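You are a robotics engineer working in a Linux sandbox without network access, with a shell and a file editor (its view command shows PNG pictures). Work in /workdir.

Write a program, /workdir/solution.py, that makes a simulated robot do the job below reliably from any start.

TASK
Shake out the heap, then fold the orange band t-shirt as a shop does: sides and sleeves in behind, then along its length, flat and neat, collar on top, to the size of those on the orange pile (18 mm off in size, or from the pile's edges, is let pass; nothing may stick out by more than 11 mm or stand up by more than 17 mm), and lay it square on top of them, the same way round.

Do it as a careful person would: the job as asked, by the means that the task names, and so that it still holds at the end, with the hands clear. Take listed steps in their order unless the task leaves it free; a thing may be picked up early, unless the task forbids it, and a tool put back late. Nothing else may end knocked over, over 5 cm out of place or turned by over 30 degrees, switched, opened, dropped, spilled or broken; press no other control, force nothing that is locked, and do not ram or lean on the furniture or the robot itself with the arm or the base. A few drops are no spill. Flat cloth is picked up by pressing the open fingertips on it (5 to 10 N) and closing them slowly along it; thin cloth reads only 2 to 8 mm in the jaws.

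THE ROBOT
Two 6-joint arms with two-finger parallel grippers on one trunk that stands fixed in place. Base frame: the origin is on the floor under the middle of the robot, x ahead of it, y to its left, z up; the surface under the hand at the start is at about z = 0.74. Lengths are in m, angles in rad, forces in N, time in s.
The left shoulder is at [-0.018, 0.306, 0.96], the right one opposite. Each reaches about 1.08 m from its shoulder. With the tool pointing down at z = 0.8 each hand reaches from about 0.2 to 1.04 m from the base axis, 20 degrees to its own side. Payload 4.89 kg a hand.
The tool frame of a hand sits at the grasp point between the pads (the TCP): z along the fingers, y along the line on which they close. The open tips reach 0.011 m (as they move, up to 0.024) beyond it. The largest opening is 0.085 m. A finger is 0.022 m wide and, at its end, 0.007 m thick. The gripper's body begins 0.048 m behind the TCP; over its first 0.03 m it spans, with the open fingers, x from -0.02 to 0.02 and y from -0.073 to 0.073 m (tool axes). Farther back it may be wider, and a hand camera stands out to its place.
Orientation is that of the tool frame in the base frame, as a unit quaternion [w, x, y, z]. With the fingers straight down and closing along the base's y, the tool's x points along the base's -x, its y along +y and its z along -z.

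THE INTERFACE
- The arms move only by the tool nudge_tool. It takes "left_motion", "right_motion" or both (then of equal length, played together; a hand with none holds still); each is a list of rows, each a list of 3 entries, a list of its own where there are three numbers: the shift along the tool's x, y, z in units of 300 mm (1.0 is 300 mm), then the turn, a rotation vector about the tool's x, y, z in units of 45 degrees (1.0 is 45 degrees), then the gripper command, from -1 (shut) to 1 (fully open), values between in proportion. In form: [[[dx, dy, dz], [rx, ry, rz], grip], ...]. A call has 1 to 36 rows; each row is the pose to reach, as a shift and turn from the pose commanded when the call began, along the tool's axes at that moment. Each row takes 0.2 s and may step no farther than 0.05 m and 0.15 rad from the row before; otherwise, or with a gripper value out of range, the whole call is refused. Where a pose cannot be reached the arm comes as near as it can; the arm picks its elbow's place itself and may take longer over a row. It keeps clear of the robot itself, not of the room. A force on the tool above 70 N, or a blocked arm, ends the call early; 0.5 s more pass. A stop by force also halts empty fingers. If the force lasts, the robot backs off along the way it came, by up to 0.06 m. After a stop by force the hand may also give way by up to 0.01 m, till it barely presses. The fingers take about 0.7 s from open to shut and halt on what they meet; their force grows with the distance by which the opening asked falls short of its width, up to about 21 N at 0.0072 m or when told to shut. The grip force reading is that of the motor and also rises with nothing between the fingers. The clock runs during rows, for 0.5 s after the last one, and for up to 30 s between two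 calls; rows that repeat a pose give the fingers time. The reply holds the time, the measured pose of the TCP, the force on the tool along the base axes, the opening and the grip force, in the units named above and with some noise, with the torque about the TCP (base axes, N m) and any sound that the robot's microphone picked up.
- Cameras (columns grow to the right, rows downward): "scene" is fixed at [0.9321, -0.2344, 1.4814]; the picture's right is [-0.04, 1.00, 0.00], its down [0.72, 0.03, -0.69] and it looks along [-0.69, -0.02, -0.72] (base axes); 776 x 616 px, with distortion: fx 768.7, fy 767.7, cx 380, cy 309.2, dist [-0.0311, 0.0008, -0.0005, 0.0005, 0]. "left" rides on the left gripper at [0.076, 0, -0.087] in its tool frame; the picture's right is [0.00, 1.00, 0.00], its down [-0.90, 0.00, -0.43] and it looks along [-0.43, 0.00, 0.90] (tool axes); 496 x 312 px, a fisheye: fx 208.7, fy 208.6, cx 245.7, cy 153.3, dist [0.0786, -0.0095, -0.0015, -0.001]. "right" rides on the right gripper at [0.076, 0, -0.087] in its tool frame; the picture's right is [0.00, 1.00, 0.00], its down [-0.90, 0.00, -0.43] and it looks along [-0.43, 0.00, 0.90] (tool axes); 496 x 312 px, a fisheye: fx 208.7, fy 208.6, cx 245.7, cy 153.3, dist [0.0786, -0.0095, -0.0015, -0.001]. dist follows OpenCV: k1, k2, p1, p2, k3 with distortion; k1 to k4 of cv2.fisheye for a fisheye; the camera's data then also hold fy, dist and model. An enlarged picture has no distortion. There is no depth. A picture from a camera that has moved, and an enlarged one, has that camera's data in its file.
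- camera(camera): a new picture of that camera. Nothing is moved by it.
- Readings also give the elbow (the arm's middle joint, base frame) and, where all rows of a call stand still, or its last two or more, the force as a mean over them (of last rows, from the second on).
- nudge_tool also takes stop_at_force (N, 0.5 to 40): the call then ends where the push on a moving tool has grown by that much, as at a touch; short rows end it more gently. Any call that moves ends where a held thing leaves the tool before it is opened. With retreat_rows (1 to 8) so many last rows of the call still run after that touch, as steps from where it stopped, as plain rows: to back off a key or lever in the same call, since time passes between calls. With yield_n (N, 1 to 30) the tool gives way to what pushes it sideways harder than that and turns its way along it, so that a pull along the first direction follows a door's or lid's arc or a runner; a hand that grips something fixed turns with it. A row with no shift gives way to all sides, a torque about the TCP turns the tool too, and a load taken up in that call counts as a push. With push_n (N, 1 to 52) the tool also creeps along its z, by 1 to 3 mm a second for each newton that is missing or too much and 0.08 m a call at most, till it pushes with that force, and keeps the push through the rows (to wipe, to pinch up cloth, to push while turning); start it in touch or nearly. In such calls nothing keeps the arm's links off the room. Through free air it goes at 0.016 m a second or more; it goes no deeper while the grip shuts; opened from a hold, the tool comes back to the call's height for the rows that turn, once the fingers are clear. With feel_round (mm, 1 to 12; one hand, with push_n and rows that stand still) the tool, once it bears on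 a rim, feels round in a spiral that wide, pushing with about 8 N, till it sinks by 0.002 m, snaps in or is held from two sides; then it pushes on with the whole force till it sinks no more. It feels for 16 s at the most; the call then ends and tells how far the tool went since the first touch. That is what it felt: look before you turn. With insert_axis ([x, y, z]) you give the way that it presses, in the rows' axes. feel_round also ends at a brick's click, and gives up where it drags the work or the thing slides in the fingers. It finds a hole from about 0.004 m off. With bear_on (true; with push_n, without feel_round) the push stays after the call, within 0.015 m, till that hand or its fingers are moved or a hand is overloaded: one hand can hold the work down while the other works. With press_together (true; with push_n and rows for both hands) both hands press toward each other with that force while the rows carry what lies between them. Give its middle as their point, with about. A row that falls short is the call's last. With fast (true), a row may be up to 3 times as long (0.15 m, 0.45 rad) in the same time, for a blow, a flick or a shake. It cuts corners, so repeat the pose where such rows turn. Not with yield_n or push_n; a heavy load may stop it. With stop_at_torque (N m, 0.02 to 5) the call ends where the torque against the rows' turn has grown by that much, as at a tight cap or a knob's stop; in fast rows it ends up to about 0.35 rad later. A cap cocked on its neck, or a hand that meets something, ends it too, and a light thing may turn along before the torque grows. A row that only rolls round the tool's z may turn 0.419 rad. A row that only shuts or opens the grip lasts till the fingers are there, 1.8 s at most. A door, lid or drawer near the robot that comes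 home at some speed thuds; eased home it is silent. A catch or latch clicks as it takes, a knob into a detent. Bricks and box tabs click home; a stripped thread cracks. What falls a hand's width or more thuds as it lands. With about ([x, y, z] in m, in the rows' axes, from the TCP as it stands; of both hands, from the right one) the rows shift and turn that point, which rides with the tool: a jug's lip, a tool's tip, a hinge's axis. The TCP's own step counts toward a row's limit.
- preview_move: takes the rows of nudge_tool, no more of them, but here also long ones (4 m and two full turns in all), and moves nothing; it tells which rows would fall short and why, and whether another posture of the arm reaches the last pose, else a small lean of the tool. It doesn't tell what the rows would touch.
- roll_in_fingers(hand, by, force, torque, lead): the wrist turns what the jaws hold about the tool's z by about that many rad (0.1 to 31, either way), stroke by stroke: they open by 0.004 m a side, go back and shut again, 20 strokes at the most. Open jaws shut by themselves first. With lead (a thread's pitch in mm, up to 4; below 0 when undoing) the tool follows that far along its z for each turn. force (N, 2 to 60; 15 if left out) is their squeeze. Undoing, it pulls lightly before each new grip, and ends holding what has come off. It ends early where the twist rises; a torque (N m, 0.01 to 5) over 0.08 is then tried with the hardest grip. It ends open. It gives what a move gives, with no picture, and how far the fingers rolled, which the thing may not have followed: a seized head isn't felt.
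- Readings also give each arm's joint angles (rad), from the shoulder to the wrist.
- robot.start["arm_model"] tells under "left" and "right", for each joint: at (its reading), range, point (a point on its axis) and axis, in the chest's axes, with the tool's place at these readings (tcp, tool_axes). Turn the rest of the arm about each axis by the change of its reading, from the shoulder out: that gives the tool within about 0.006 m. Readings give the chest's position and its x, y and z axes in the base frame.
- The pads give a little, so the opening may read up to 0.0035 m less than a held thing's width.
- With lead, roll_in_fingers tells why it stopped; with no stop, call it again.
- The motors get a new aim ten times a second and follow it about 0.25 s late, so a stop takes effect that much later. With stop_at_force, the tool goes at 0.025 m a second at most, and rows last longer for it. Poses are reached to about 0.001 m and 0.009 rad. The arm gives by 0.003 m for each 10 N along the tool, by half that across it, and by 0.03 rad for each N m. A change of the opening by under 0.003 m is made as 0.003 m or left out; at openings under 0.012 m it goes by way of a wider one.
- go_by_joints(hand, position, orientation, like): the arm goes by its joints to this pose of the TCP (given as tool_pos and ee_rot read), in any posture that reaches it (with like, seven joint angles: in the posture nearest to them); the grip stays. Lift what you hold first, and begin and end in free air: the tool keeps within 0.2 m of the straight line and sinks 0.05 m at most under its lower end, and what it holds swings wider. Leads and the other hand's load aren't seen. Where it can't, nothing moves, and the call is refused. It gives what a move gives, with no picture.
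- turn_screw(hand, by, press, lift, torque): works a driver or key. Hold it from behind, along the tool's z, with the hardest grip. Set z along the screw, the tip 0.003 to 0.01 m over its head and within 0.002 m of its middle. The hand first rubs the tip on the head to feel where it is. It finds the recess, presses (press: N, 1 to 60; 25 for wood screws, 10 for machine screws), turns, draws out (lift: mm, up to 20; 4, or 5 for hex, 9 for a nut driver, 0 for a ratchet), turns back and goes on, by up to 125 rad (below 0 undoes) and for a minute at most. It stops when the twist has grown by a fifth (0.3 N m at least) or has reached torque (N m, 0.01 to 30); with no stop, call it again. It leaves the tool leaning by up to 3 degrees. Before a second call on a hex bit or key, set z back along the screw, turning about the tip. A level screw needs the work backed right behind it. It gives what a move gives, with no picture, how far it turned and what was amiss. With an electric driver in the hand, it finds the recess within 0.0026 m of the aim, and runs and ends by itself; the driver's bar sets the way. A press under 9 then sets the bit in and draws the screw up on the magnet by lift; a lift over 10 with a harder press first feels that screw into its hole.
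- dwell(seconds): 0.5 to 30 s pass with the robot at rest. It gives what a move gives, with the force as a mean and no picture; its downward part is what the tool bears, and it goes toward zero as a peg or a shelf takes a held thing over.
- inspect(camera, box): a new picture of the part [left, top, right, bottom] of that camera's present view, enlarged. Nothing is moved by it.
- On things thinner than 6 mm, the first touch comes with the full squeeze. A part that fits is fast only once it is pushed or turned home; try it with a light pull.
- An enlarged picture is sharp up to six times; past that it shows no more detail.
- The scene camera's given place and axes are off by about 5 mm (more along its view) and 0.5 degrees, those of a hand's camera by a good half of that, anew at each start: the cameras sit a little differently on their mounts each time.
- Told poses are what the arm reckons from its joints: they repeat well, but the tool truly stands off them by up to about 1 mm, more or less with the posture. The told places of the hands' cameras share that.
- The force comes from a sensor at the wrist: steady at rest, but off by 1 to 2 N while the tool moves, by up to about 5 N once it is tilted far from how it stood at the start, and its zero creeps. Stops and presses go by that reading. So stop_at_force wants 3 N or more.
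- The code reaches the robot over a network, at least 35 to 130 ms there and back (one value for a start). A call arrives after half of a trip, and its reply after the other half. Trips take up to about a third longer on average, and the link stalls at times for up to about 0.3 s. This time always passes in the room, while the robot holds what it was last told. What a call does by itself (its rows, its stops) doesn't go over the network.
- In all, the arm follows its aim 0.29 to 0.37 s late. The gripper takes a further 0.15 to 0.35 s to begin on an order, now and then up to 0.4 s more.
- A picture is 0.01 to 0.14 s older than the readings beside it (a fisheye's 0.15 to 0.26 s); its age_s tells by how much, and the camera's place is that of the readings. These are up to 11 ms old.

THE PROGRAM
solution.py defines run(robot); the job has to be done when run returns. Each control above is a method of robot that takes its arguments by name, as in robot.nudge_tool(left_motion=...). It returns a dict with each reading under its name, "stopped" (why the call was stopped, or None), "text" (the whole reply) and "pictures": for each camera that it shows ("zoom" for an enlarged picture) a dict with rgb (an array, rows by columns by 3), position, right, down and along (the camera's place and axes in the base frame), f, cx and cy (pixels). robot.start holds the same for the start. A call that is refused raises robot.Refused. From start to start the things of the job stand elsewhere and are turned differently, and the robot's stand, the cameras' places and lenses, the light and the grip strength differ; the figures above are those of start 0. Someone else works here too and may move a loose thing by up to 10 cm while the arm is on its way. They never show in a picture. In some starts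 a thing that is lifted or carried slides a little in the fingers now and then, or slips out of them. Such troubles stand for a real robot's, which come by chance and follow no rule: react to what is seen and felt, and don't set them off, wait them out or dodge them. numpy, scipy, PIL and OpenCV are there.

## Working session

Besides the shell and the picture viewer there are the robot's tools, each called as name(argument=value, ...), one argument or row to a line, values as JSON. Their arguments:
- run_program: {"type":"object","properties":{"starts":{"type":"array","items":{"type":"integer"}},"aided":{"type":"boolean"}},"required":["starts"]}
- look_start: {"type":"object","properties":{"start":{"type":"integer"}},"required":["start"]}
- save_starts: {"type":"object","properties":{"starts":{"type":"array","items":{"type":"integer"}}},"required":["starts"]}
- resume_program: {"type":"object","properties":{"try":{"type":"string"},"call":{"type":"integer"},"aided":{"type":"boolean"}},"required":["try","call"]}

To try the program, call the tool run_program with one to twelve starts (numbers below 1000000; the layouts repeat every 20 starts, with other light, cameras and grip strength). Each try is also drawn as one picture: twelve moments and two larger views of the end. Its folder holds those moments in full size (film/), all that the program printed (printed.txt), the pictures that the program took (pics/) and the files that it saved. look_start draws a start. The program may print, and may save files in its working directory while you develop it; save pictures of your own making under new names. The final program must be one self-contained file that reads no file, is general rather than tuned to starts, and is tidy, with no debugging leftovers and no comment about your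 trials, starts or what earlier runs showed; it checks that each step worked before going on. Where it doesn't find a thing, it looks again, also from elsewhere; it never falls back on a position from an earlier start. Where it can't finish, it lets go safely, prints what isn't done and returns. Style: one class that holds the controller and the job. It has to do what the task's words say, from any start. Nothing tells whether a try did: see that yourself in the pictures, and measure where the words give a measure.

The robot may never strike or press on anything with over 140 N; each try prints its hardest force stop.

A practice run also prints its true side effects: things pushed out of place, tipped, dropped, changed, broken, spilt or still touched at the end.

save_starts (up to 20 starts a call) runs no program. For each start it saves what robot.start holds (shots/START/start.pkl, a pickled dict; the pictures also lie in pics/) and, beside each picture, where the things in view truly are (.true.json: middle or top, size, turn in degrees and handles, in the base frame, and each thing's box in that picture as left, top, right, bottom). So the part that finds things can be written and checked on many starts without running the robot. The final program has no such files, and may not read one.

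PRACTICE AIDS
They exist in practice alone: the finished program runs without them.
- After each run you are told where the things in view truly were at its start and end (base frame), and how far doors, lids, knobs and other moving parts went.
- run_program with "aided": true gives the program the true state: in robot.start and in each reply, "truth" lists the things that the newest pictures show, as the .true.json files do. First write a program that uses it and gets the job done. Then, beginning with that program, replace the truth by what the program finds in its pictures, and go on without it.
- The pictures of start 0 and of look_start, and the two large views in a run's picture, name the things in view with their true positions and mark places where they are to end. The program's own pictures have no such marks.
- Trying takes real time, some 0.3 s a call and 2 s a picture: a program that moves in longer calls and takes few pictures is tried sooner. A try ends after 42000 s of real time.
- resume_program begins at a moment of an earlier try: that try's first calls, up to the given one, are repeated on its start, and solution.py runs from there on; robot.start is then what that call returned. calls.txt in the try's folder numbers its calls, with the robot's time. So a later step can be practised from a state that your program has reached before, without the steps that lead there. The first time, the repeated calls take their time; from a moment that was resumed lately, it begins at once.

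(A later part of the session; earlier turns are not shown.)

```bash
cd /workdir && for f in wrap.py v1.py mk.sh mock.py kin.py t9.py tf.py d9.py p1.py; do echo "=== $f"; cat dev/$f; done
```

```text
=== wrap.py


# ======================= dev wrapper
import os, sys, json
sys.path.insert(0, '/workdir/dev')
from geo import save
class Tap:
    def __init__(s, r, d): s.r, s.d, s.start, s.Refused, s.n, s.t0 = r, d, r.start, r.Refused, 0, time.time(); s.truth = {}; s.pile = None; s.t = 0
    def __getattr__(s, name):
        def call(**kw):
            f = sys._getframe(1); who = []
            while f and len(who) < 3:
                if f.f_code.co_name not in ('move', 'wrapped', 'run', '<lambda>', '<genexpr>', '<listcomp>'): who.append(f.f_code.co_name)
                f = f.f_back
            r = getattr(s.r, name)(**kw); s.n += 1; s.t = r.get('time', s.t)
            n = len(kw.get('left_motion') or kw.get('right_motion') or [])
            hs = ' | '.join(f"{h[0]} {np.round(r[h+'_tool_pos'],3).tolist()} F{r[h+'_wrist_force']} w{r[h+'_grip_width']}" for h in SIGN if h + '_motion' in kw and h + '_tool_pos' in r and name == 'nudge_tool').replace(', ', ',')
            s.d.log(f"#{s.n} [{time.time()-s.t0:.0f}] t={s.t:.1f} {name[:4]} {'<'.join(who[:2])}({n})", 'STOP' if r.get('stopped') else '', hs)
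            extra = [l for l in r['text'].split('\n') if any(w in l for w in ('short', 'stopped', 'out of reach', 'left the', 'sound', 'heard', 'thud'))]
            if extra: s.d.log('    !', str(extra)[:330])
            for t in r.get('truth', []) or []:
                if 'folded' in t['name'] and t['centre'][2] > 0.762: s.pile = t
                if 'band' in t['name']: s.truth = t
            if name == 'inspect': s.pic = r['pictures']['zoom']
            return r
        return call
class Done(Exception): pass
class Dev(ShirtFolder):
    LIMIT = 200; STRICT = False
    def __init__(s, robot):
        s.f = open('log.txt', 'a'); s.k = int(''.join(c for c in os.getcwd().split('start')[-1].split('_')[0] if c.isdigit()) or 0); s.m = 0; s.act = 'start'
        super().__init__(Tap(robot, s))
    def log(s, *a): print(*a, file=s.f, flush=True)
    def require(s, ok, why):
        if not ok: s.log('    CHECK FAILED', why)
        if s.STRICT: super().require(ok, why)
    def picture(s, *a):
        s.im = super().picture(*a); return s.im
    def dump(s, name, patch):
        im = s.im.copy(); px = lambda p: tuple(int(v) for v in ((np.asarray(p[:2]) - MAP_CORNER) / MAP_CELL)[::-1]); T = s.robot.truth
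        if patch is not None: cv2.polylines(im, [np.array([px(p) for p in patch.rim], np.int32)], True, (0, 255, 0))
        for i, p in enumerate(T.get('own_corners', []) + ([T['neck']] if 'neck' in T else [])): cv2.putText(im, 'HhSsN'[i], tuple(np.add(px(p), (-5, 5)).tolist()), 0, 0.5, (255, 255, 255), 2)
        cv2.putText(im, f"{s.act} {T.get('top_z', '')}", (250, 410), 0, 0.8, (255, 255, 0), 2); save(f'v_{name}.png', im)
        s.log('    ==', name, s.act, 'pic', s.robot.n, patch and round(area(patch), 4), json.dumps({k: T[k] for k in ('own_corners', 'neck', 'lies_open', 'top_z', 'corners') if k in T}).replace(', ', ','))
    def survey(s, *a):
        super().survey(*a); s.dump(str(s.m), s.shirt); s.m += 1
        if s.act in ('lay_by_side', 'open_by_two_tips') and area(s.shirt) > 0.09:
            F = find_hem(s.shirt)
            if F: s.log('    hem', np.round(F.origin, 3), round(F.heading), 'UP' if face_up(s.shirt, F) else 'down', [np.round(1000 * np.array(side_flaws(s.shirt, F, k))).tolist() for k in (1, -1)])
        if s.robot.t > s.LIMIT: raise Done
    def take_as_pile(s, patch):
        ok = super().take_as_pile(patch); t = s.robot.pile
        if ok and t: s.log('    pile', np.round(1000 * to_local(Frame(np.array(t['centre'][:2]), t['yaw'] + 90), s.pile.origin)), round(s.pile.heading - t['yaw'] - 90, 1), np.round(s.pile_size, 3), 'shift', np.round(s.camera_shift, 4))
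        return ok
    def put_down(s): s.log('    SETBACK', s.reading['stopped']); s.act = 'put_down'; super().put_down()
    def oblique(s, c, d):
        d = unit(d); s.move((QUICK, {'right': hand_pose('right', np.array(c[:2]) - 0.17 * d, 0.13, heading_of(d), 45 * d, WIDE_OPEN)})); s.picture(c[:2], 0.19, c[2]); save(f'v_o{s.m}.png', s.robot.pic['rgb']); s.m += 1
    def scene(s, c, radius, name):
        from geo import project
        p = s.robot.start['pictures'].get('scene')
        if p is None: return
        u, v = project(p, np.array(c)); k = p['f'] * radius / length(np.array(c) - p['position']); H, W = p['rgb'].shape[:2]
        box = [int(x) for x in (max(u - k, 0), max(v - k, 0), min(u + k, W - 1), min(v + k, H - 1))]
        if box[2] - box[0] > 40 and box[3] - box[1] > 40: s.robot.inspect(camera='scene', box=box); save(f'v_{name}.png', s.robot.pic['rgb'])
    def still_holding(s, hands):
        if s.act == 'stack':
            s.h = getattr(s, 'h', 0) + 1; s.scene((s.aim['left'].place + s.aim['right'].place) / 2 - (0, 0, 0.08), 0.25, f'h{s.h}'); s.log('    held', json.dumps(s.robot.truth).replace(', ', ','))
        super().still_holding(hands)
    def stack(s):
        s.act = 'stack'; super().stack(); s.dump('P', s.shirt); t = s.robot.pile; T = s.robot.truth
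        if t and T:
            F = Frame(np.array(t['centre'][:2]), t['yaw'] + 90)
            s.log('    RESULT', np.round(1000 * to_local(F, np.array(T['corners'])[:, :2])).astype(int).tolist(), 'top', round(T['top_z'] - 0.781, 3), 'neck', np.round(1000 * to_local(F, np.array(T['neck'][:2]))))
        save('v_top.png', s.robot.pic['rgb']); s.m = 90
        s.oblique((*s.pile.origin, 0.04), (0, -1))
for name in ('shake_by_corner', 'open_by_two_tips', 'lay_by_side', 'fold_side', 'fold_length'):
    def make(name):
        def wrapped(s, *a): s.act = name; return getattr(ShirtFolder, name)(s, *a)
        return wrapped
    setattr(Dev, name, make(name))
def run(robot):
    d = Dev(robot); v = variant(d, d.k % 100) or {}; d.__dict__.update(v); d.log('cfg', v)
    try: d.run()
    except Done: d.log('    TIME UP')
=== v1.py
def variant(d, k):
    return dict(BITE=(0.024, 0.03)[k % 2], SHUT=(0, 0, 0.002)[k % 3], FOLD_LEAN=(0, 25)[k // 2 % 2], SWEEP=(0.03, 0)[k // 6 % 2], SLEEVE_FLAW=0.036,
                EDGE_BITE=(0.035, 0.048)[k // 3 % 2], EDGE_STEP=(0.004, 0.007)[k % 2], LAY_LEAN=(10, 30)[k // 2 % 2])
=== mk.sh
#!/bin/bash
cd /workdir; cat dev/main.py dev/wrap.py "$@" > solution.py; python3 -m py_compile solution.py; date
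=== mock.py
import sys, os, pickle, json, glob, numpy as np, cv2, importlib.util
from scipy.spatial.transform import Rotation as Rot
sys.path.insert(0,'/workdir/dev')
from geo import *; from kin import *
import main as M
class Refused(Exception): pass
def W(o,h,P): return M.to_world(M.Frame(np.array(o),h),P)
SL=np.array([(.172,0),(.174,.27),(.275,.31),(.275,.335),(.1,.35)]); SL=np.vstack([SL,SL[::-1]*(-1,1)])
PR=np.array([(.07,.235),(.07,.3),(-.07,.3),(-.07,.235)])
def states(i):
    o=(0.65,-0.015); up=i%2
    S=[([(0.41,-0.26),(0.49,-0.43),(0.62,-0.39),(0.56,-0.24)],None),([(0.92,-0.45),(0.5,-0.3),(0.4,-0.2),(0.55,-0.15)],None),
     (W((0.8,-0.27),-15,[(.28,0),(-.28,0),(-.1,-.33),(.02,-.26)]),None),(W((0.481,-0.185),-15,SL),W((0.481,-0.185),-15,PR) if up else None)]
    if i%3==0: S+=[(W(o,-90,M.SHIRT),W(o,-90,PR))]
    S+=[(W(o,-90,M.SHIRT),None),(W(o,-90,M.outline(0.21,(1,))),None),(W(o,-90,M.outline(0.21)),None),(W(o,-90,np.maximum(M.outline(0.21),(-1,0.227))),None),(np.zeros((3,2)),None)]
    return S
class Mock:
    Refused=Refused
    def __init__(s,i):
        s.start=pickle.load(open(f'/workdir/shots/{i}/start.pkl','rb')); s.i=i; s.t=0; s.st={}; s.shape=0; s.S=states(i); s.rec=[]; s.shut=False
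        for f in glob.glob(f'/workdir/shots/{i}/pics/*true.json'):
            for t in json.load(open(f))['things']:
                if 'folded' in t['name'] and t['centre'][2]>0.76: s.pile=t
        for h in SIDE:
            w,x,y,z=s.start[h+'_ee_rot']; s.st[h]=[np.array(s.start[h+'_tool_pos']),Rot.from_quat([x,y,z,w]).as_matrix(),1.0]
    def rep(s,text=''):
        r=dict(time=s.t,stopped=None,text=text,pictures={},truth=[s.pile])
        for h,(p,R,g) in s.st.items():
            x,y,z,w=Rot.from_matrix(R).as_quat()
            r.update({h+'_tool_pos':list(p),h+'_ee_rot':[w,x,y,z],h+'_wrist_force':[0,0,0],h+'_grip_width':round(max(0.005,(g+1)*0.0425),4),h+'_finger_force':0})
        return r
    def check(s,ms,fast,long=False):
        txt=''; tr={}
        for h,m in ms.items():
            if m is None: continue
            assert 1<=len(m)<=36; p0,R0,_=s.st[h]; pp,RR=p0,R0; tr[h]=[]
            for i,(d,r,g) in enumerate(m):
                p=p0+R0@np.array(d)*0.3; R=R0@Rot.from_rotvec(np.array(r)*np.pi/4).as_matrix(); k=3 if fast else 1
                assert long or np.linalg.norm(p-pp)<=0.05*k and Rot.from_matrix(RR.T@R).magnitude()<=0.15*k and -1<=g<=1,(h,i)
                q=ik(h,p,R)
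                if q is None or np.any(q[0]<RANGE[:,0]) or np.any(q[0]>RANGE[:,1]): txt+=f'{h} row {i} would fall short {np.round(p,2)} {None if q is None else np.round(q[0],2)};'
                pp,RR=p,R; tr[h].append([p,R,g]); n=len(m)
        both=[{h:tr[h][i] if h in tr else s.st[h] for h in SIDE} for i in range(n)]
        cl=[clearance(*b['left'][:2],*b['right'][:2]) for b in both]
        if min(cl)<0.012: txt+=f'would fall short: clearance {min(cl):.3f} row {np.argmin(cl)}'
        return txt,both
    def preview_move(s,left_motion=None,right_motion=None): return dict(text=s.check(dict(left=left_motion,right=right_motion),0,1)[0])
    def nudge_tool(s,left_motion=None,right_motion=None,fast=False,**kw):
        txt,both=s.check(dict(left=left_motion,right=right_motion),fast)
        if kw.get('stop_at_force'): both=both[:len(both)//3]; txt=''
        s.st=dict(both[-1]); s.t+=len(both)*0.2+0.6; s.rec.append((sys._getframe(3).f_code.co_name+'<'+sys._getframe(4).f_code.co_name,both)); shut=any(v[2]<-0.8 for v in s.st.values())
        if s.shut and not shut: s.shape+=1
        s.shut=shut; r=s.rep(txt); r['stopped']='force' if kw.get('stop_at_force') else None; return r
    def tex(s,pile):
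        im=np.full((550,600,3),(210,165,105),np.uint8); c=lambda P:np.array([[(y+1)/0.002,(x-0.15)/0.002] for x,y in P],np.int32); t=s.pile
        a,b=s.S[min(s.shape,len(s.S)-1)] if not pile else (W(t['centre'][:2],t['yaw']+90,[(.107,.12),(-.107,.12),(-.107,-.12),(.107,-.12)]),W(t['centre'][:2],t['yaw']+90,PR-(0,.33)))
        cv2.fillPoly(im,[c(a)],(190,95,45))
        if b is not None: cv2.fillPoly(im,[c(b)],(230,210,170))
        return im
    def inspect(s,camera,box):
        if camera=='scene': r=s.rep(); r['pictures']['zoom']=s.start['pictures']['scene']; return r
        assert 0<=box[0]<box[2]<=496 and 0<=box[1]<box[3]<=312,box
        p,R,_=s.st[camera]; ax=np.array([[0,1,0],[-0.903,0,-0.43],[-0.43,0,0.903]])@R.T; pos=p+R@[0.076,0,-0.087]
        u,v=(box[0]+box[2])/2-246,(box[1]+box[3])/2-154; r=np.hypot(u,v)+1e-9; t=r/212
        al=np.array([np.sin(t)*u/r,np.sin(t)*v/r,np.cos(t)])@ax; ri=np.cross(ax[1],al); ri/=np.linalg.norm(ri); dn=np.cross(al,ri)
        f=248/np.tan(max(box[2]-box[0],box[3]-box[1])/2/210); U,V=np.meshgrid(np.arange(496.)-248,np.arange(496.)-248); D=U[...,None]/f*ri+V[...,None]/f*dn+al; ims=[]
        for pile,z in ((0,0.745),(1,0.77)):
            P=pos+R@[0.003,-0.004,0]+D*((z-pos[2])/D[...,2])[...,None]; ims.append(cv2.remap(s.tex(pile),((P[...,1]+1)/0.002).astype('f4'),((P[...,0]-0.15)/0.002).astype('f4'),1))
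        rgb=np.where((ims[1][...,1:2]!=165),ims[1],ims[0])
        r=s.rep(); r['pictures']['zoom']=dict(rgb=rgb,position=pos,right=ri,down=dn,along=al,f=f,cx=248,cy=248); return r
for k in map(int,sys.argv[1:]):
    d=f'/tmp/mock/m_start{k}'; os.system(f'rm -rf {d}; mkdir -p {d}'); os.chdir(d)
    sp=importlib.util.spec_from_file_location('sol','/workdir/solution.py'); m=importlib.util.module_from_spec(sp); sp.loader.exec_module(m)
    r=Mock(k%20); m.run(r); pickle.dump(r.rec,open('rec.pkl','wb')); L=open('log.txt').readlines()
    print(k,'t',round(r.t,1),''.join({'shake_by_corner':'1','open_by_two_tips':'2','lay_by_side':'S','fold_side':'f','fold_length':'L','stack':'P'}.get(l.split()[2],'.') for l in L if '==' in l),[' '.join(L[i-1].split()[3:5])+l[5:150] for i,l in enumerate(L) if 'short' in l or 'FAIL' in l])
=== kin.py
import numpy as np
from scipy.spatial.transform import Rotation as Rot
SIDE={'left':1,'right':-1}
RANGE=np.array([[-2.967,2.967],[-1.658,1.955],[0.035,2.862],[-1.152,4.765],[-2.967,2.967],[-3.054,3.054]])
def ik(h,p,R):
    """joint angles (6) and link points; None when out of reach"""
    s=SIDE[h]; base=np.array([0.06,0.42*s,0.96]); z=R[:,2]; w=np.asarray(p)-0.242*z-base
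    r=np.hypot(w[0],w[1])
    if r<0.14: return None
    az=np.arctan2(w[1],w[0])+s*np.arcsin(0.134/r)
    d=np.array([np.cos(az),np.sin(az),0]); n=np.array([-d[1],d[0],0])
    a=np.cross(z,n); 
    if np.linalg.norm(a)<1e-6: return None
    a/=np.linalg.norm(a)
    v=w-0.1*a; u,hh=v@d,v[2]; L=np.hypot(u,hh)
    c=(L*L-0.425**2-0.392**2)/(2*0.425*0.392)
    if abs(c)>1: return None
    q3=np.arccos(c); q2=np.arctan2(u,hh)-np.arctan2(0.392*np.sin(q3),0.425+0.392*np.cos(q3))
    q4=(q2+q3+np.pi/2-np.arctan2(a@d,a[2]))
    q4=(q4+1.3)%(2*np.pi)-1.3
    q5=np.arccos(np.clip(-s*(z@n),-1,1))
    q6=-s*np.arctan2(R[:,1]@a,-R[:,0]@a)
    el=base+0.425*(np.sin(q2)*d+np.cos(q2)*np.array([0,0,1]))
    pts=dict(base=base,sh=base-s*0.138*n,el1=el-s*0.138*n,el2=el-s*0.007*n,w1=base+u*d+[0,0,hh]-s*0.007*n,w2=base+v,w3=base+w,tcp=np.asarray(p))
    return np.array([-s*az,q2,q3,q4,q5,q6]),pts
def segdist(a,b,c,d):
    t=np.linspace(0,1,9)[:,None]; P=a+t*(b-a); e=d-c
    u=np.clip((P-c)@e/(e@e+1e-12),0,1)[:,None]
    return np.linalg.norm(P-(c+u*e),axis=1).min()
def caps(h,p,R):
    r=ik(h,p,R)
    if r is None: return None
    k=r[1]; z=R[:,2]; p=np.asarray(p)
    return [(k['base']-[0,0,0.16],k['base'],0.065),(k['base'],k['sh'],0.062),(k['sh'],k['el1'],0.058),(k['el1'],k['el2'],0.06),(k['el2'],k['w1'],0.045),(k['w1'],k['w2'],0.045),(k['w2'],k['w3'],0.045),(k['w3']-0.03*z,p-0.07*z,0.048),
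            (p-0.07*z-0.04*R[:,1],p-0.07*z+0.04*R[:,1],0.025),(p-0.1*z,p-0.1*z+0.08*R[:,0],0.022)]
def clearance(pl,Rl,pr,Rr):
    A,B=caps('left',pl,Rl),caps('right',pr,Rr)
    if A is None or B is None: return -1
    return min(segdist(a,b,c,d)-r-q for a,b,r in A[4:] for c,d,q in B)if True else 0
=== t9.py
import sys,pickle,numpy as np; sys.path.insert(0,'/workdir/dev')
from main import *
from scipy.spatial.distance import cdist
from scipy.optimize import minimize
B,OK=pickle.load(open('/tmp/cl.pkl','rb'))
def joints(hand,place,axes):
    side,fingers=SIGN[hand],axes[:,2]; base=np.array([0.06,0.42*side,0.96]); wrist=place-0.242*fingers
    swing=heading_of(wrist-base)+side*np.degrees(np.arcsin(min(1,0.134/length((wrist-base)[:2]))))
    ahead,aside=np.append(direction(swing),0),np.append(direction(swing+90),0)
    kn=wrist-0.1*unit(np.cross(fingers,aside)); far,high=(kn-base)@ahead,kn[2]-base[2]; r=min(np.hypot(far,high),0.816)
    tilt=np.arctan2(high,far)+np.arccos((r*r+0.425**2-0.392**2)/(0.85*r)); el=base+0.425*(np.cos(tilt)*ahead+(0,0,np.sin(tilt))); inner=-0.138*side*aside
    return np.array([base,base+inner,el+inner,el,base+far*ahead+(0,0,high),kn,wrist,place-0.07*fingers,place+axes@CAMERA_PLACE])
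W=np.array([np.interp(np.concatenate([np.linspace(i,i+1,n,endpoint=False) for i,n in enumerate((2,9,3,9,2,2,4,1))]+[[8]]),range(9),e) for e in np.eye(9)]).T
def D(x):
    near,P,F=x; return cdist(W@joints(near,*P[:2]),W@joints('right' if near=='left' else 'left',*F[:2]))
DB=np.array([D(b[1:]) for b in B]); DO=np.array([D(o) for o in OK])
def cl(Ds,r): q=W@r; return (Ds-q[:,None]-q[None]).min((1,2))
r0=np.array([.065,.065,.075,.07,.05,.05,.05,.045,.025])
f=lambda r:20*np.maximum(cl(DB,r)+0.012,0).sum()+np.maximum(-cl(DO,r),0).sum()+3*((r-r0)**2).sum()
r=minimize(f,r0,method='Powell').x; print(np.round(r,3))
for r in (r,np.round(r,2),np.array([.07,.07,.095,.095,.045,.045,.045,.045,.03])):
    print(np.sort(np.round(1000*cl(DB,r)))[-12:],np.sort(np.round(1000*cl(DO,r)))[:90:5])
=== tf.py
import sys,time,cv2,numpy as np; sys.path.insert(0,'/workdir/dev')
from d9 import *; from main import *; from geo import save
MARKS={'hem':(HEM_CORNER,HEM_CORNER*(-1,1)),'sleeve':(SLEEVE_TIP,SLEEVE_TIP*(-1,1))}
def clip(poly,side):
    out=[]
    for a,b in zip(poly,np.roll(poly,-1,0)):
        if a[1]*side>=0: out.append(a)
        if a[1]*b[1]<0: out.append(a+(b-a)*a[1]/(a[1]-b[1]))
    return np.array(out)*(1,side) if len(out)>2 else np.zeros((3,2))
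def recog(S,held):
    line=unit(held[0]-held[1]); mid=(held[0]+held[1])/2; nrm=np.array([-line[1],line[0]])
    if (S.points.mean(0)-mid)@nrm<0: nrm=-nrm
    A=np.array([line,nrm]); loc=(S.rim-mid)@A.T
    top=loc[loc[:,1]<0.05]; ends=top[:,0].min(),top[:,0].max(); mid=mid+line*np.mean(ends); span=ends[1]-ends[0]; loc=(S.rim-mid)@A.T
    def draw(*polys):
        m=np.zeros((110,140),np.uint8)
        for p in polys: cv2.fillPoly(m,[np.round((p+(0.35,0.05))/0.005).astype(np.int32)],1)
        return m
    seen=draw(loc); ring=along_line(np.vstack([SHIRT,SHIRT[:1]]),0.025); res=[]
    for p in ring[ring[:,0]>=0]:
        for q in ring:
            if abs(length(p-q)-span)<0.04:
                e=unit(p-q); B=np.array([e,(-e[1],e[0])]); f=(SHIRT-(p+q)/2)@B.T
                m=draw(clip(f,1),clip(f,-1)); res.append(((m&seen).sum()/(m|seen).sum(),p,q,B,f))
    if not res: return 0,[],[]
    iou,p,q,B,f=max(res,key=lambda r:r[0]); parts={s:clip(f,s) for s in (1,-1)}; marks=[]
    for name,pts in MARKS.items():
        for x in pts:
            a,b=(x-(p+q)/2)@B.T; s=1 if b>0 else -1
            cover=cv2.pointPolygonTest(parts[-s].astype('f4'),(float(a),float(abs(b))),True)
            marks.append((name,mid+np.array([a,abs(b)])@A,cover))
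    return iou,marks,[mid+v@A for v in parts.values()]
def px(p): return tuple(int(v) for v in ((np.asarray(p[:2])-MAP_CORNER)/MAP_CELL)[::-1])
out=[]; last=None
for tag,act,path,T,held,pile in states(sys.argv[1]):
    if act!='open_by_two_tips' or len(held)<2 or (last is not None and np.allclose(held,last)): continue
    last=held; im,S=patch(path,pile); im=im.copy(); t0=time.time(); iou,marks,parts=recog(S,held); dt=time.time()-t0
    for v in parts: cv2.polylines(im,[np.array([px(x) for x in v])],True,(255,255,255),1)
    for n,x,c in marks: cv2.circle(im,px(x),8,(0,255,0) if n=='hem' else (0,200,255),2 if c<0.0 else 1)
    for i,x in enumerate(T['own_corners']): cv2.circle(im,px(x),4,(0,255,0) if i<2 else (0,200,255),-1)
    im=cv2.resize(im[40:380,190:550],None,fx=0.55,fy=0.55,interpolation=cv2.INTER_AREA); cv2.putText(im,f'{tag} {iou:.2f} {area(S):.3f}',(3,12),0,0.42,(255,255,0),1); out.append(im)
print(len(out),dt)
out+=[out[0]*0]*(-len(out)%10); save('/workdir/dev/o.png',np.vstack([np.hstack(out[i:i+10]) for i in range(0,len(out),10)]))
=== d9.py
import re,json,glob,numpy as np,sys,os,pickle
sys.path.insert(0,'/workdir/dev')
from geo import load
import main as M
def states(run):
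    """yields tag, act, picture path, truth, held (left,right) tcp, pile frame"""
    for d in sorted(glob.glob(f'/workdir/runs/{run}_start*')):
        k=int(d.split('start')[-1]); held=None; n=0
        for f in glob.glob(f'/workdir/shots/{k%20}/pics/*true.json'):
            for t in json.load(open(f))['things']:
                if 'folded' in t['name'] and t['centre'][2]>0.76: pile=M.Frame(np.array(t['centre'][:2]),t['yaw']+90)
        pics=sorted(glob.glob(d+'/pics/*_zoom.png')); i=-1
        for l in open(d+'/log.txt'):
            if l[0]=='#' and ' insp ' in l: i+=1
            if l[0]=='#' and ('shake_and_lay' in l or 'shake_and_draw' in l or ' lay<' in l):
                held=[np.array(json.loads(m))[:2] for m in re.findall(r'[lr] (\[[^\]]*\])',l)]
            if l.startswith('    =='):
                w=l.split(); T=json.loads(l[l.index('{'):])
                yield f'{k}:{w[1]}',w[2],pics[i],T,held,pile
def patch(path,pile,h=0.004):
    import cv2
    hid=cv2.dilate(M.filled(M.to_world(pile,[(.107,.12),(-.107,.12),(-.107,-.12),(.107,-.12)])),M.disk(0.02))
    im=M.top_view(load(path),h); return im,M.cloth_patches(im,hid)[0]
=== p1.py

def run(robot):
    import pickle
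    d = Dev(robot); d.find_pile(); d.align_camera(); d.survey(); d.find_pile()
    d.hover(VIEWPOINTS[0], 0.3)
    rec = pickle.load(open(f'/tmp/mock/m_start{300 + d.k % 20}/rec.pkl', 'rb'))
    for i, (who, both) in enumerate(rec):
        mo = {h + '_motion': [row(d.aim[h], Pose(b[h][0], b[h][1], (b[h][2] + 1) * 0.0425)) for b in both] for h in SIGN}
        try:
            t = robot.preview_move(**mo)['text']
        except robot.Refused as e: t = 'REFUSED ' + str(e)
        d.log('PREV', i, who, len(both), t.replace('\n', ' / ')[:700])
```

```bash
cd /workdir && python3 dev/tf.py 009 && cp dev/o.png /tmp/tf.png && cat dev/sheet2.py && ls runs/ | tr '\n' ' ' && sed -n 1,214p dev/e4.py | grep -n "def " 
```

```text
57 0.06283760070800781
import sys,cv2,numpy as np,glob,re
# sheet2.py scale cols dirs... : one row per run of its survey maps
sc,cols=float(sys.argv[1]),int(sys.argv[2]); rows=[]
for d in sys.argv[3:]:
    fs=sorted([f for f in glob.glob(d+'/v_*.png') if re.search(r'v_(\d+|P)\.png',f)],key=lambda f:int(re.search(r'v_(\w+)\.png',f)[1].replace('P','999')))
    ims=[]
    for f in fs:
        im=cv2.resize(cv2.imread(f)[20:425,170:570],None,fx=sc,fy=sc,interpolation=cv2.INTER_AREA)
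        cv2.putText(im,d[-3:]+':'+f.split('v_')[-1][:-4],(2,12),0,0.42,(0,255,255),1); ims.append(im)
    ims+=[ims[0]*0]*(-len(ims)%cols)
    rows+=[np.hstack(ims[i:i+cols]) for i in range(0,len(ims),cols)]
cv2.imwrite('/workdir/dev/o.png',np.vstack(rows))
002_start0 003_start21 003_start22 003_start23 003_start24 003_start25 003_start26 003_start27 003_start28 004_start100 004_start101 004_start102 004_start103 004_start104 004_start105 004_start106 004_start107 004_start108 004_start109 004_start110 004_start111 005_start200 005_start201 005_start202 005_start203 005_start204 005_start205 005_start206 005_start207 005_start208 005_start209 005_start210 005_start211 006_start209 007_start209 008_start240 008_start241 008_start243 008_start246 008_start249 008_start251 008_start253 008_start258 009_start300 009_start301 009_start302 009_start303 009_start304 009_start305 009_start306 009_start307 009_start308 009_start309 009_start310 009_start311 010_start260 010_start261 010_start262 4:def densify(poly, step=0.004):
9:    def survey(s, name, c=(0.6, -0.24), radius=0.40, z=1.28, pre=None, plane=0.004):
30:    def tip_at(s, q, r=0.03):
35:    def pinch(s, grabs, bite=0.035, thick=0.004, anchor=1, lean=4, w=None):
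54:    def then(s, rows, ways, step, turn=0.35):
56:    def opening(s, hands, w=0.045, wipe=None, height=None):
66:    def held(s, hands): return all(s.width(h) > 0.002 for h in hands)
67:    def one(s, e, n, top, end):
77:    def two(s, A, B, kind):
83:        def pose(c, z, dist, f=1.0, lean=0, more=0):
102:    def feasible(s, a, b):
105:    def hem_grabs(s, a, b):
115:    def unfold(s):
140:    def fit(s):
148:    def W(s, a, b): return s.o + a * s.u + b * s.v
149:    def L(s, P): return np.stack([(P - s.o) @ s.u, (P - s.o) @ s.v], -1)
150:    def peek(s, hands):
152:    def arc(s, rows, at, yaws, n, line, extra, peak, end_h, end_lean, N):
161:    def side(s, sg, name):
173:    def length(s):
185:    def oblique(s, c, d=(1, -0.3)):
187:    def transfer(s):
204:    def run(s):
213:def run(robot):
```

View /tmp/tf.png

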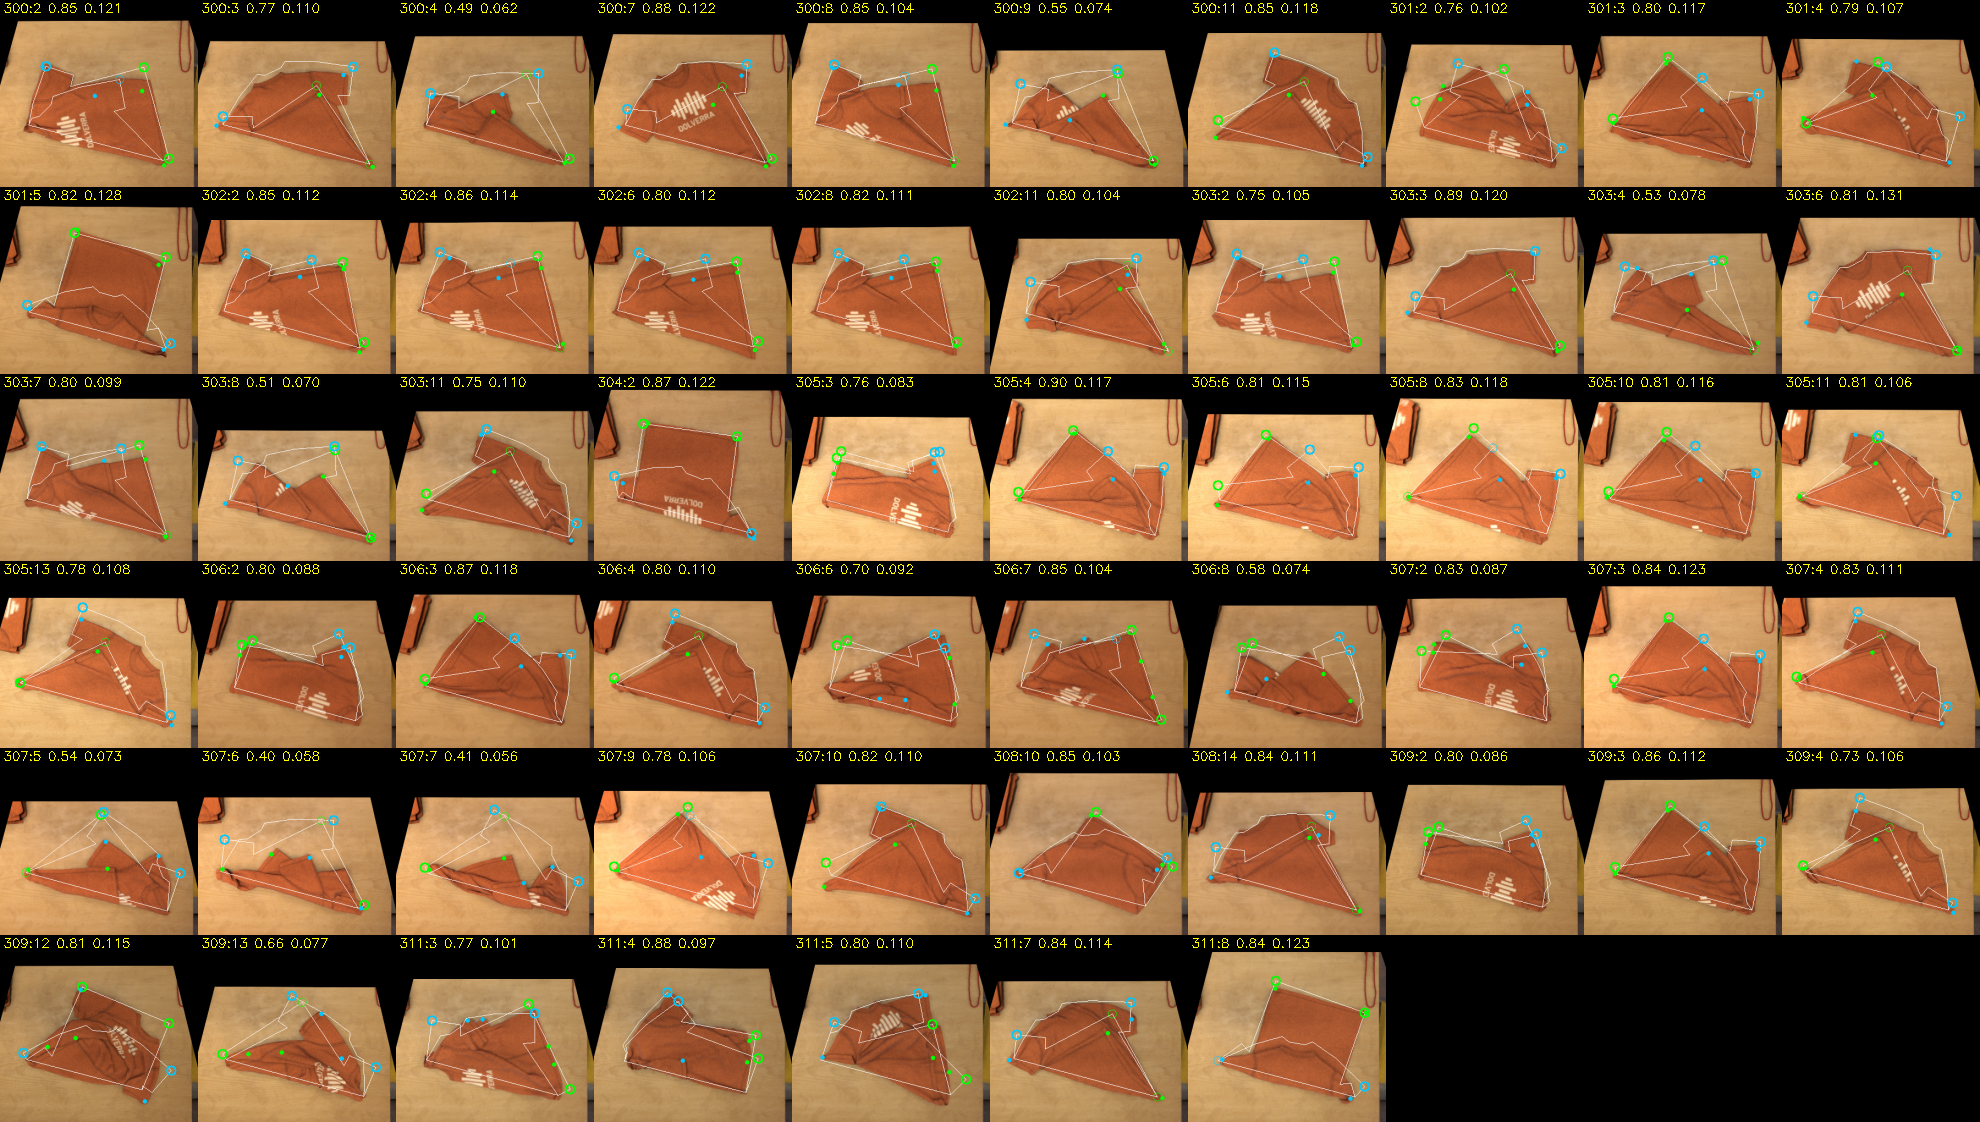

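```bash
cd /workdir && sed -n 60,140p dev/e4.py && ls runs/005_start209 runs/005_start200 && cat dev/tile.py
```

```text
            for i in range(4):
                g = -1 + (G(w) + 1) * np.clip((i - 0.5) / 2, 0, 1); rows.append((tcp(q[:2], z + 0.0005 * (i + 1), R, g), R, G(w)))
            if wipe is not None:
                for f in (0.33, 0.66, 1): rows.append((tcp(q[:2] + f * wipe[h], z + 0.002, R, G(w)), R, G(w)))
            rows.append((rows[-1][0] + [0, 0, 0.03], R, G(w))); out[h] = rows
        return out
    def held(s, hands): return all(s.width(h) > 0.002 for h in hands)
    def one(s, e, n, top, end):
        h = 'right'; yaw = near_yaw(ang(n) - 90, 5)
        rows, at = s.pinch({h: (e, n, yaw)}, thick=0.008); R = posed(h, top, yaw)
        way = [(rows[h][-1][0] + [0, 0, 0.03], None, -1, 0.04), (P3(0.5 * (e + top[:2]), 1.1), tool(yaw)), (top, R)]
        way += [(top + [0, 0.05, -0.04], R, -1, 0.14), (top + [0, -0.05, 0.0], R, -1, 0.14)] * 2 + [(top, R)]
        s.play(s.then(rows, {h: way}, 0.11), 'lift', fast=True)
        if s.held([h]):
            mid = 0.35 * top + 0.65 * P3(end, 0.79); mid[2] = 0.93
            s.go(right=[(mid, posed(h, mid, yaw)), (P3(end, 0.785), posed(h, P3(end, 0.785), yaw), -1, 0.07)], step=0.09, tag='lay')
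        return s.opening([h])
    def two(s, A, B, kind):
        (a, na), (b, nb) = A, B
        goal = {'far': 90, 'near': 90, 'swap': 160}[kind]; th0 = goal + wrap(ang(a - b) - goal); turn = goal - th0
        ya, yb = near_yaw(ang(na) - 90, NEUTRAL['left'] - 20 - turn / 2), near_yaw(ang(nb) - 90, NEUTRAL['right'] + 20 - turn / 2)
        rows, at = s.pinch({'left': (a, na, ya), 'right': (b, nb, yb)}, bite=0.03, thick=0.005)
        a, b = at['left'], at['right']; d = np.linalg.norm(a - b); c0 = (a + b) / 2
        def pose(c, z, dist, f=1.0, lean=0, more=0):
            c = (1 - f) * c0 + f * np.asarray(c); u = rot2([dist / 2, 0], th0 + f * turn + more); out = {}
            for h, q, yaw in (('left', c + u, ya), ('right', c - u, yb)):
                R = tool(yaw + f * turn, tilt([1, 0], lean)) if lean else posed(h, P3(q, z + 0.02), yaw + f * turn + more)
                out[h] = (P3(q, z) - 0.024 * R[:, 2], R, -1)
            return out
        ways = lambda ws: {h: [w[h] for w in ws] for h in HANDS}
        top = {'far': (0.42, -0.23), 'near': (0.72, -0.2), 'swap': (0.55, -0.27)}[kind]
        s.play(s.then(rows, ways([pose(top, 0.78, d, 0), pose(top, 0.98, d, 0.35), pose(top, 1.12, d, 0.7), pose(top, 1.23, d)]), 0.1), 'lift2', fast=True)
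        if s.held(HANDS):
            s.go(**ways([pose(top, 1.23, d + 0.2)]), step=0.01, stop_at_force=3, tag='stretch')
            d2 = np.linalg.norm(np.subtract(*[s.pos(h) + 0.024 * s.rot(h)[:, 2] for h in HANDS])); s.log('    dist', round(d, 3), round(d2, 3)); d = d2 - 0.004
        if kind == 'far':
            ws = [pose((0.5, -0.23), 1.21, d), pose((0.4, -0.23), 1.23, d), pose((0.32, -0.23), 1.18, d), pose((0.55, -0.23), 0.95, d), pose((0.79, -0.23), 0.755, d)]
        elif kind == 'near':
            ws = [pose((0.8, -0.2), 1.24, d), pose((0.87, -0.2), 1.21, d), pose((0.62, -0.2), 0.98, d), pose((0.45, -0.2), 0.82, d, lean=6), pose((0.37, -0.2), 0.753, d, lean=10)]
        else: ws = [pose((0.55, -0.22), 0.98, d, more=10), pose((0.55, -0.05), 0.755, d, more=20)]
        s.go(**ways(ws), step=0.07, tag='lay2')
        return s.opening(HANDS, wipe={h: np.array([-0.03, 0]) for h in HANDS} if kind == 'near' else None)
    def feasible(s, a, b):
        pa, pb = P3(a, 0.77), P3(b, 0.77); Ra, Rb = posed('left', pa, -45), posed('right', pb, 5)
        return Ra[2, 2] < -0.95 and Rb[2, 2] < -0.95 and clearance(pa, Ra, pb, Rb) > 0.03 and abs(wrap(ang(a - b) - 95)) < 112
    def hem_grabs(s, a, b):
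        (a, na), (b, nb) = s.tip_at(a, 0.02), s.tip_at(b, 0.02); u = unit(a - b); n = rot2(u, 90)
        if n @ (a - s.pts.mean(0)) < 0: n = -n
        out = []
        for e, o, t in ((a, na, -u), (b, nb, u)):
            if o @ unit(n - t) > 0.85:
                c = s.rim[(np.abs((s.rim - e) @ t - 0.018) < 0.006) & (np.linalg.norm(s.rim - e, axis=1) < 0.05)]
                out.append((c[np.argmax(c @ n)] - 0.005 * t if len(c) else e, n))
            else: out.append((e, o))
        return out
    def unfold(s):
        pre = None; last = None
        for it in range(8):
            if s.last['time'] > 100: break
            if it == 0: s.survey('0', (0.5, -0.45), 0.4, 1.2)
            else: s.survey(str(it), pre=pre)
            K = np.array(s.truth['own_corners'])[:, :2]
            if last == 'near' and s.truth['lies_open'] > 0.8 and K[1, 1] > K[0, 1]: return True
            ex = [np.linalg.norm(s.rim - k, axis=1).min() < 0.014 and np.sort(np.linalg.norm(K - k, axis=1))[1] > 0.045 for k in K]
            s.log('    exposed', [int(e) for e in ex]); last = None
            if it and ex[0] and ex[1] and np.linalg.norm(K[0] - K[1]) > 0.15:
                A, B = s.hem_grabs(K[1], K[0])
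                if s.feasible(A[0], B[0]): pre = s.two(A, B, 'near'); last = 'near'; continue
                if s.feasible(B[0], A[0]): pre = s.two(B, A, 'swap'); continue
            for i, j in ((2, 3), (0, 3), (1, 2), (0, 2), (1, 3)):
                if it and ex[i] and ex[j] and np.linalg.norm(K[i] - K[j]) > 0.18 and (i, j) != getattr(s, 'prev', None):
                    A, B = s.tip_at(K[i]), s.tip_at(K[j])
                    if A[0][1] < B[0][1]: A, B = B, A
                    if not s.feasible(A[0], B[0]): A, B = B, A
                    if s.feasible(A[0], B[0]): pre = s.two(A, B, 'far'); last = 'far'; s.prev = (i, j); break
            if last: continue
            c = [i for i in (2, 3, 0, 1) if ex[i] and (it == 0 or np.linalg.norm(K[i] - [0.76, -0.55]) > 0.12)]
            e, n = s.tip_at(K[c[0]] if c else s.rim[np.argmax(np.linalg.norm(s.rim - [0.76, -0.55], axis=1))])
            pre = s.one(e, n, np.array([0.55, -0.02, 1.37]), np.array([0.76, -0.55])); s.prev = None
        return False
    def fit(s):
runs/005_start200:
calls.txt
film
film.png
log.txt
pics
printed.txt
solution.py
v_0.png
v_1.png
v_2.png
v_3.png

runs/005_start209:
calls.txt
film
film.png
log.txt
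pics
printed.txt
solution.py
v_0.png
v_1.png
v_2.png
v_3.png
v_4.png
v_5.png
v_F.png
v_L.png
v_Lf.png
v_R.png
v_p.png
import sys,cv2,numpy as np,os
# tile.py cols size files...
cols,size=int(sys.argv[1]),int(sys.argv[2]); ims=[]
for f in sys.argv[3:]:
    im=cv2.imread(f); k=size/max(im.shape[:2]); im=cv2.resize(im,None,fx=k,fy=k,interpolation=cv2.INTER_AREA); o=np.zeros((size,size,3),np.uint8); o[:im.shape[0],:im.shape[1]]=im[:size,:size]
    cv2.putText(o,f.split('start')[-1].replace('/pics/',':')[:-4],(3,14),0,0.45,(0,255,255),1); ims.append(o)
ims+=[ims[0]*0]*(-len(ims)%cols)
cv2.imwrite('/workdir/dev/o.png',np.vstack([np.hstack(ims[i:i+cols]) for i in range(0,len(ims),cols)]))
```

```bash
cd /workdir && python3 dev/tile.py 10 195 $(for k in 200 201 202 203 204 205 206 207 208 209 210 211; do ls runs/005_start$k/v_[0-9F].png runs/005_start$k/v_L*.png runs/005_start$k/v_R.png 2>/dev/null; done)
```

```text
(no output)
```

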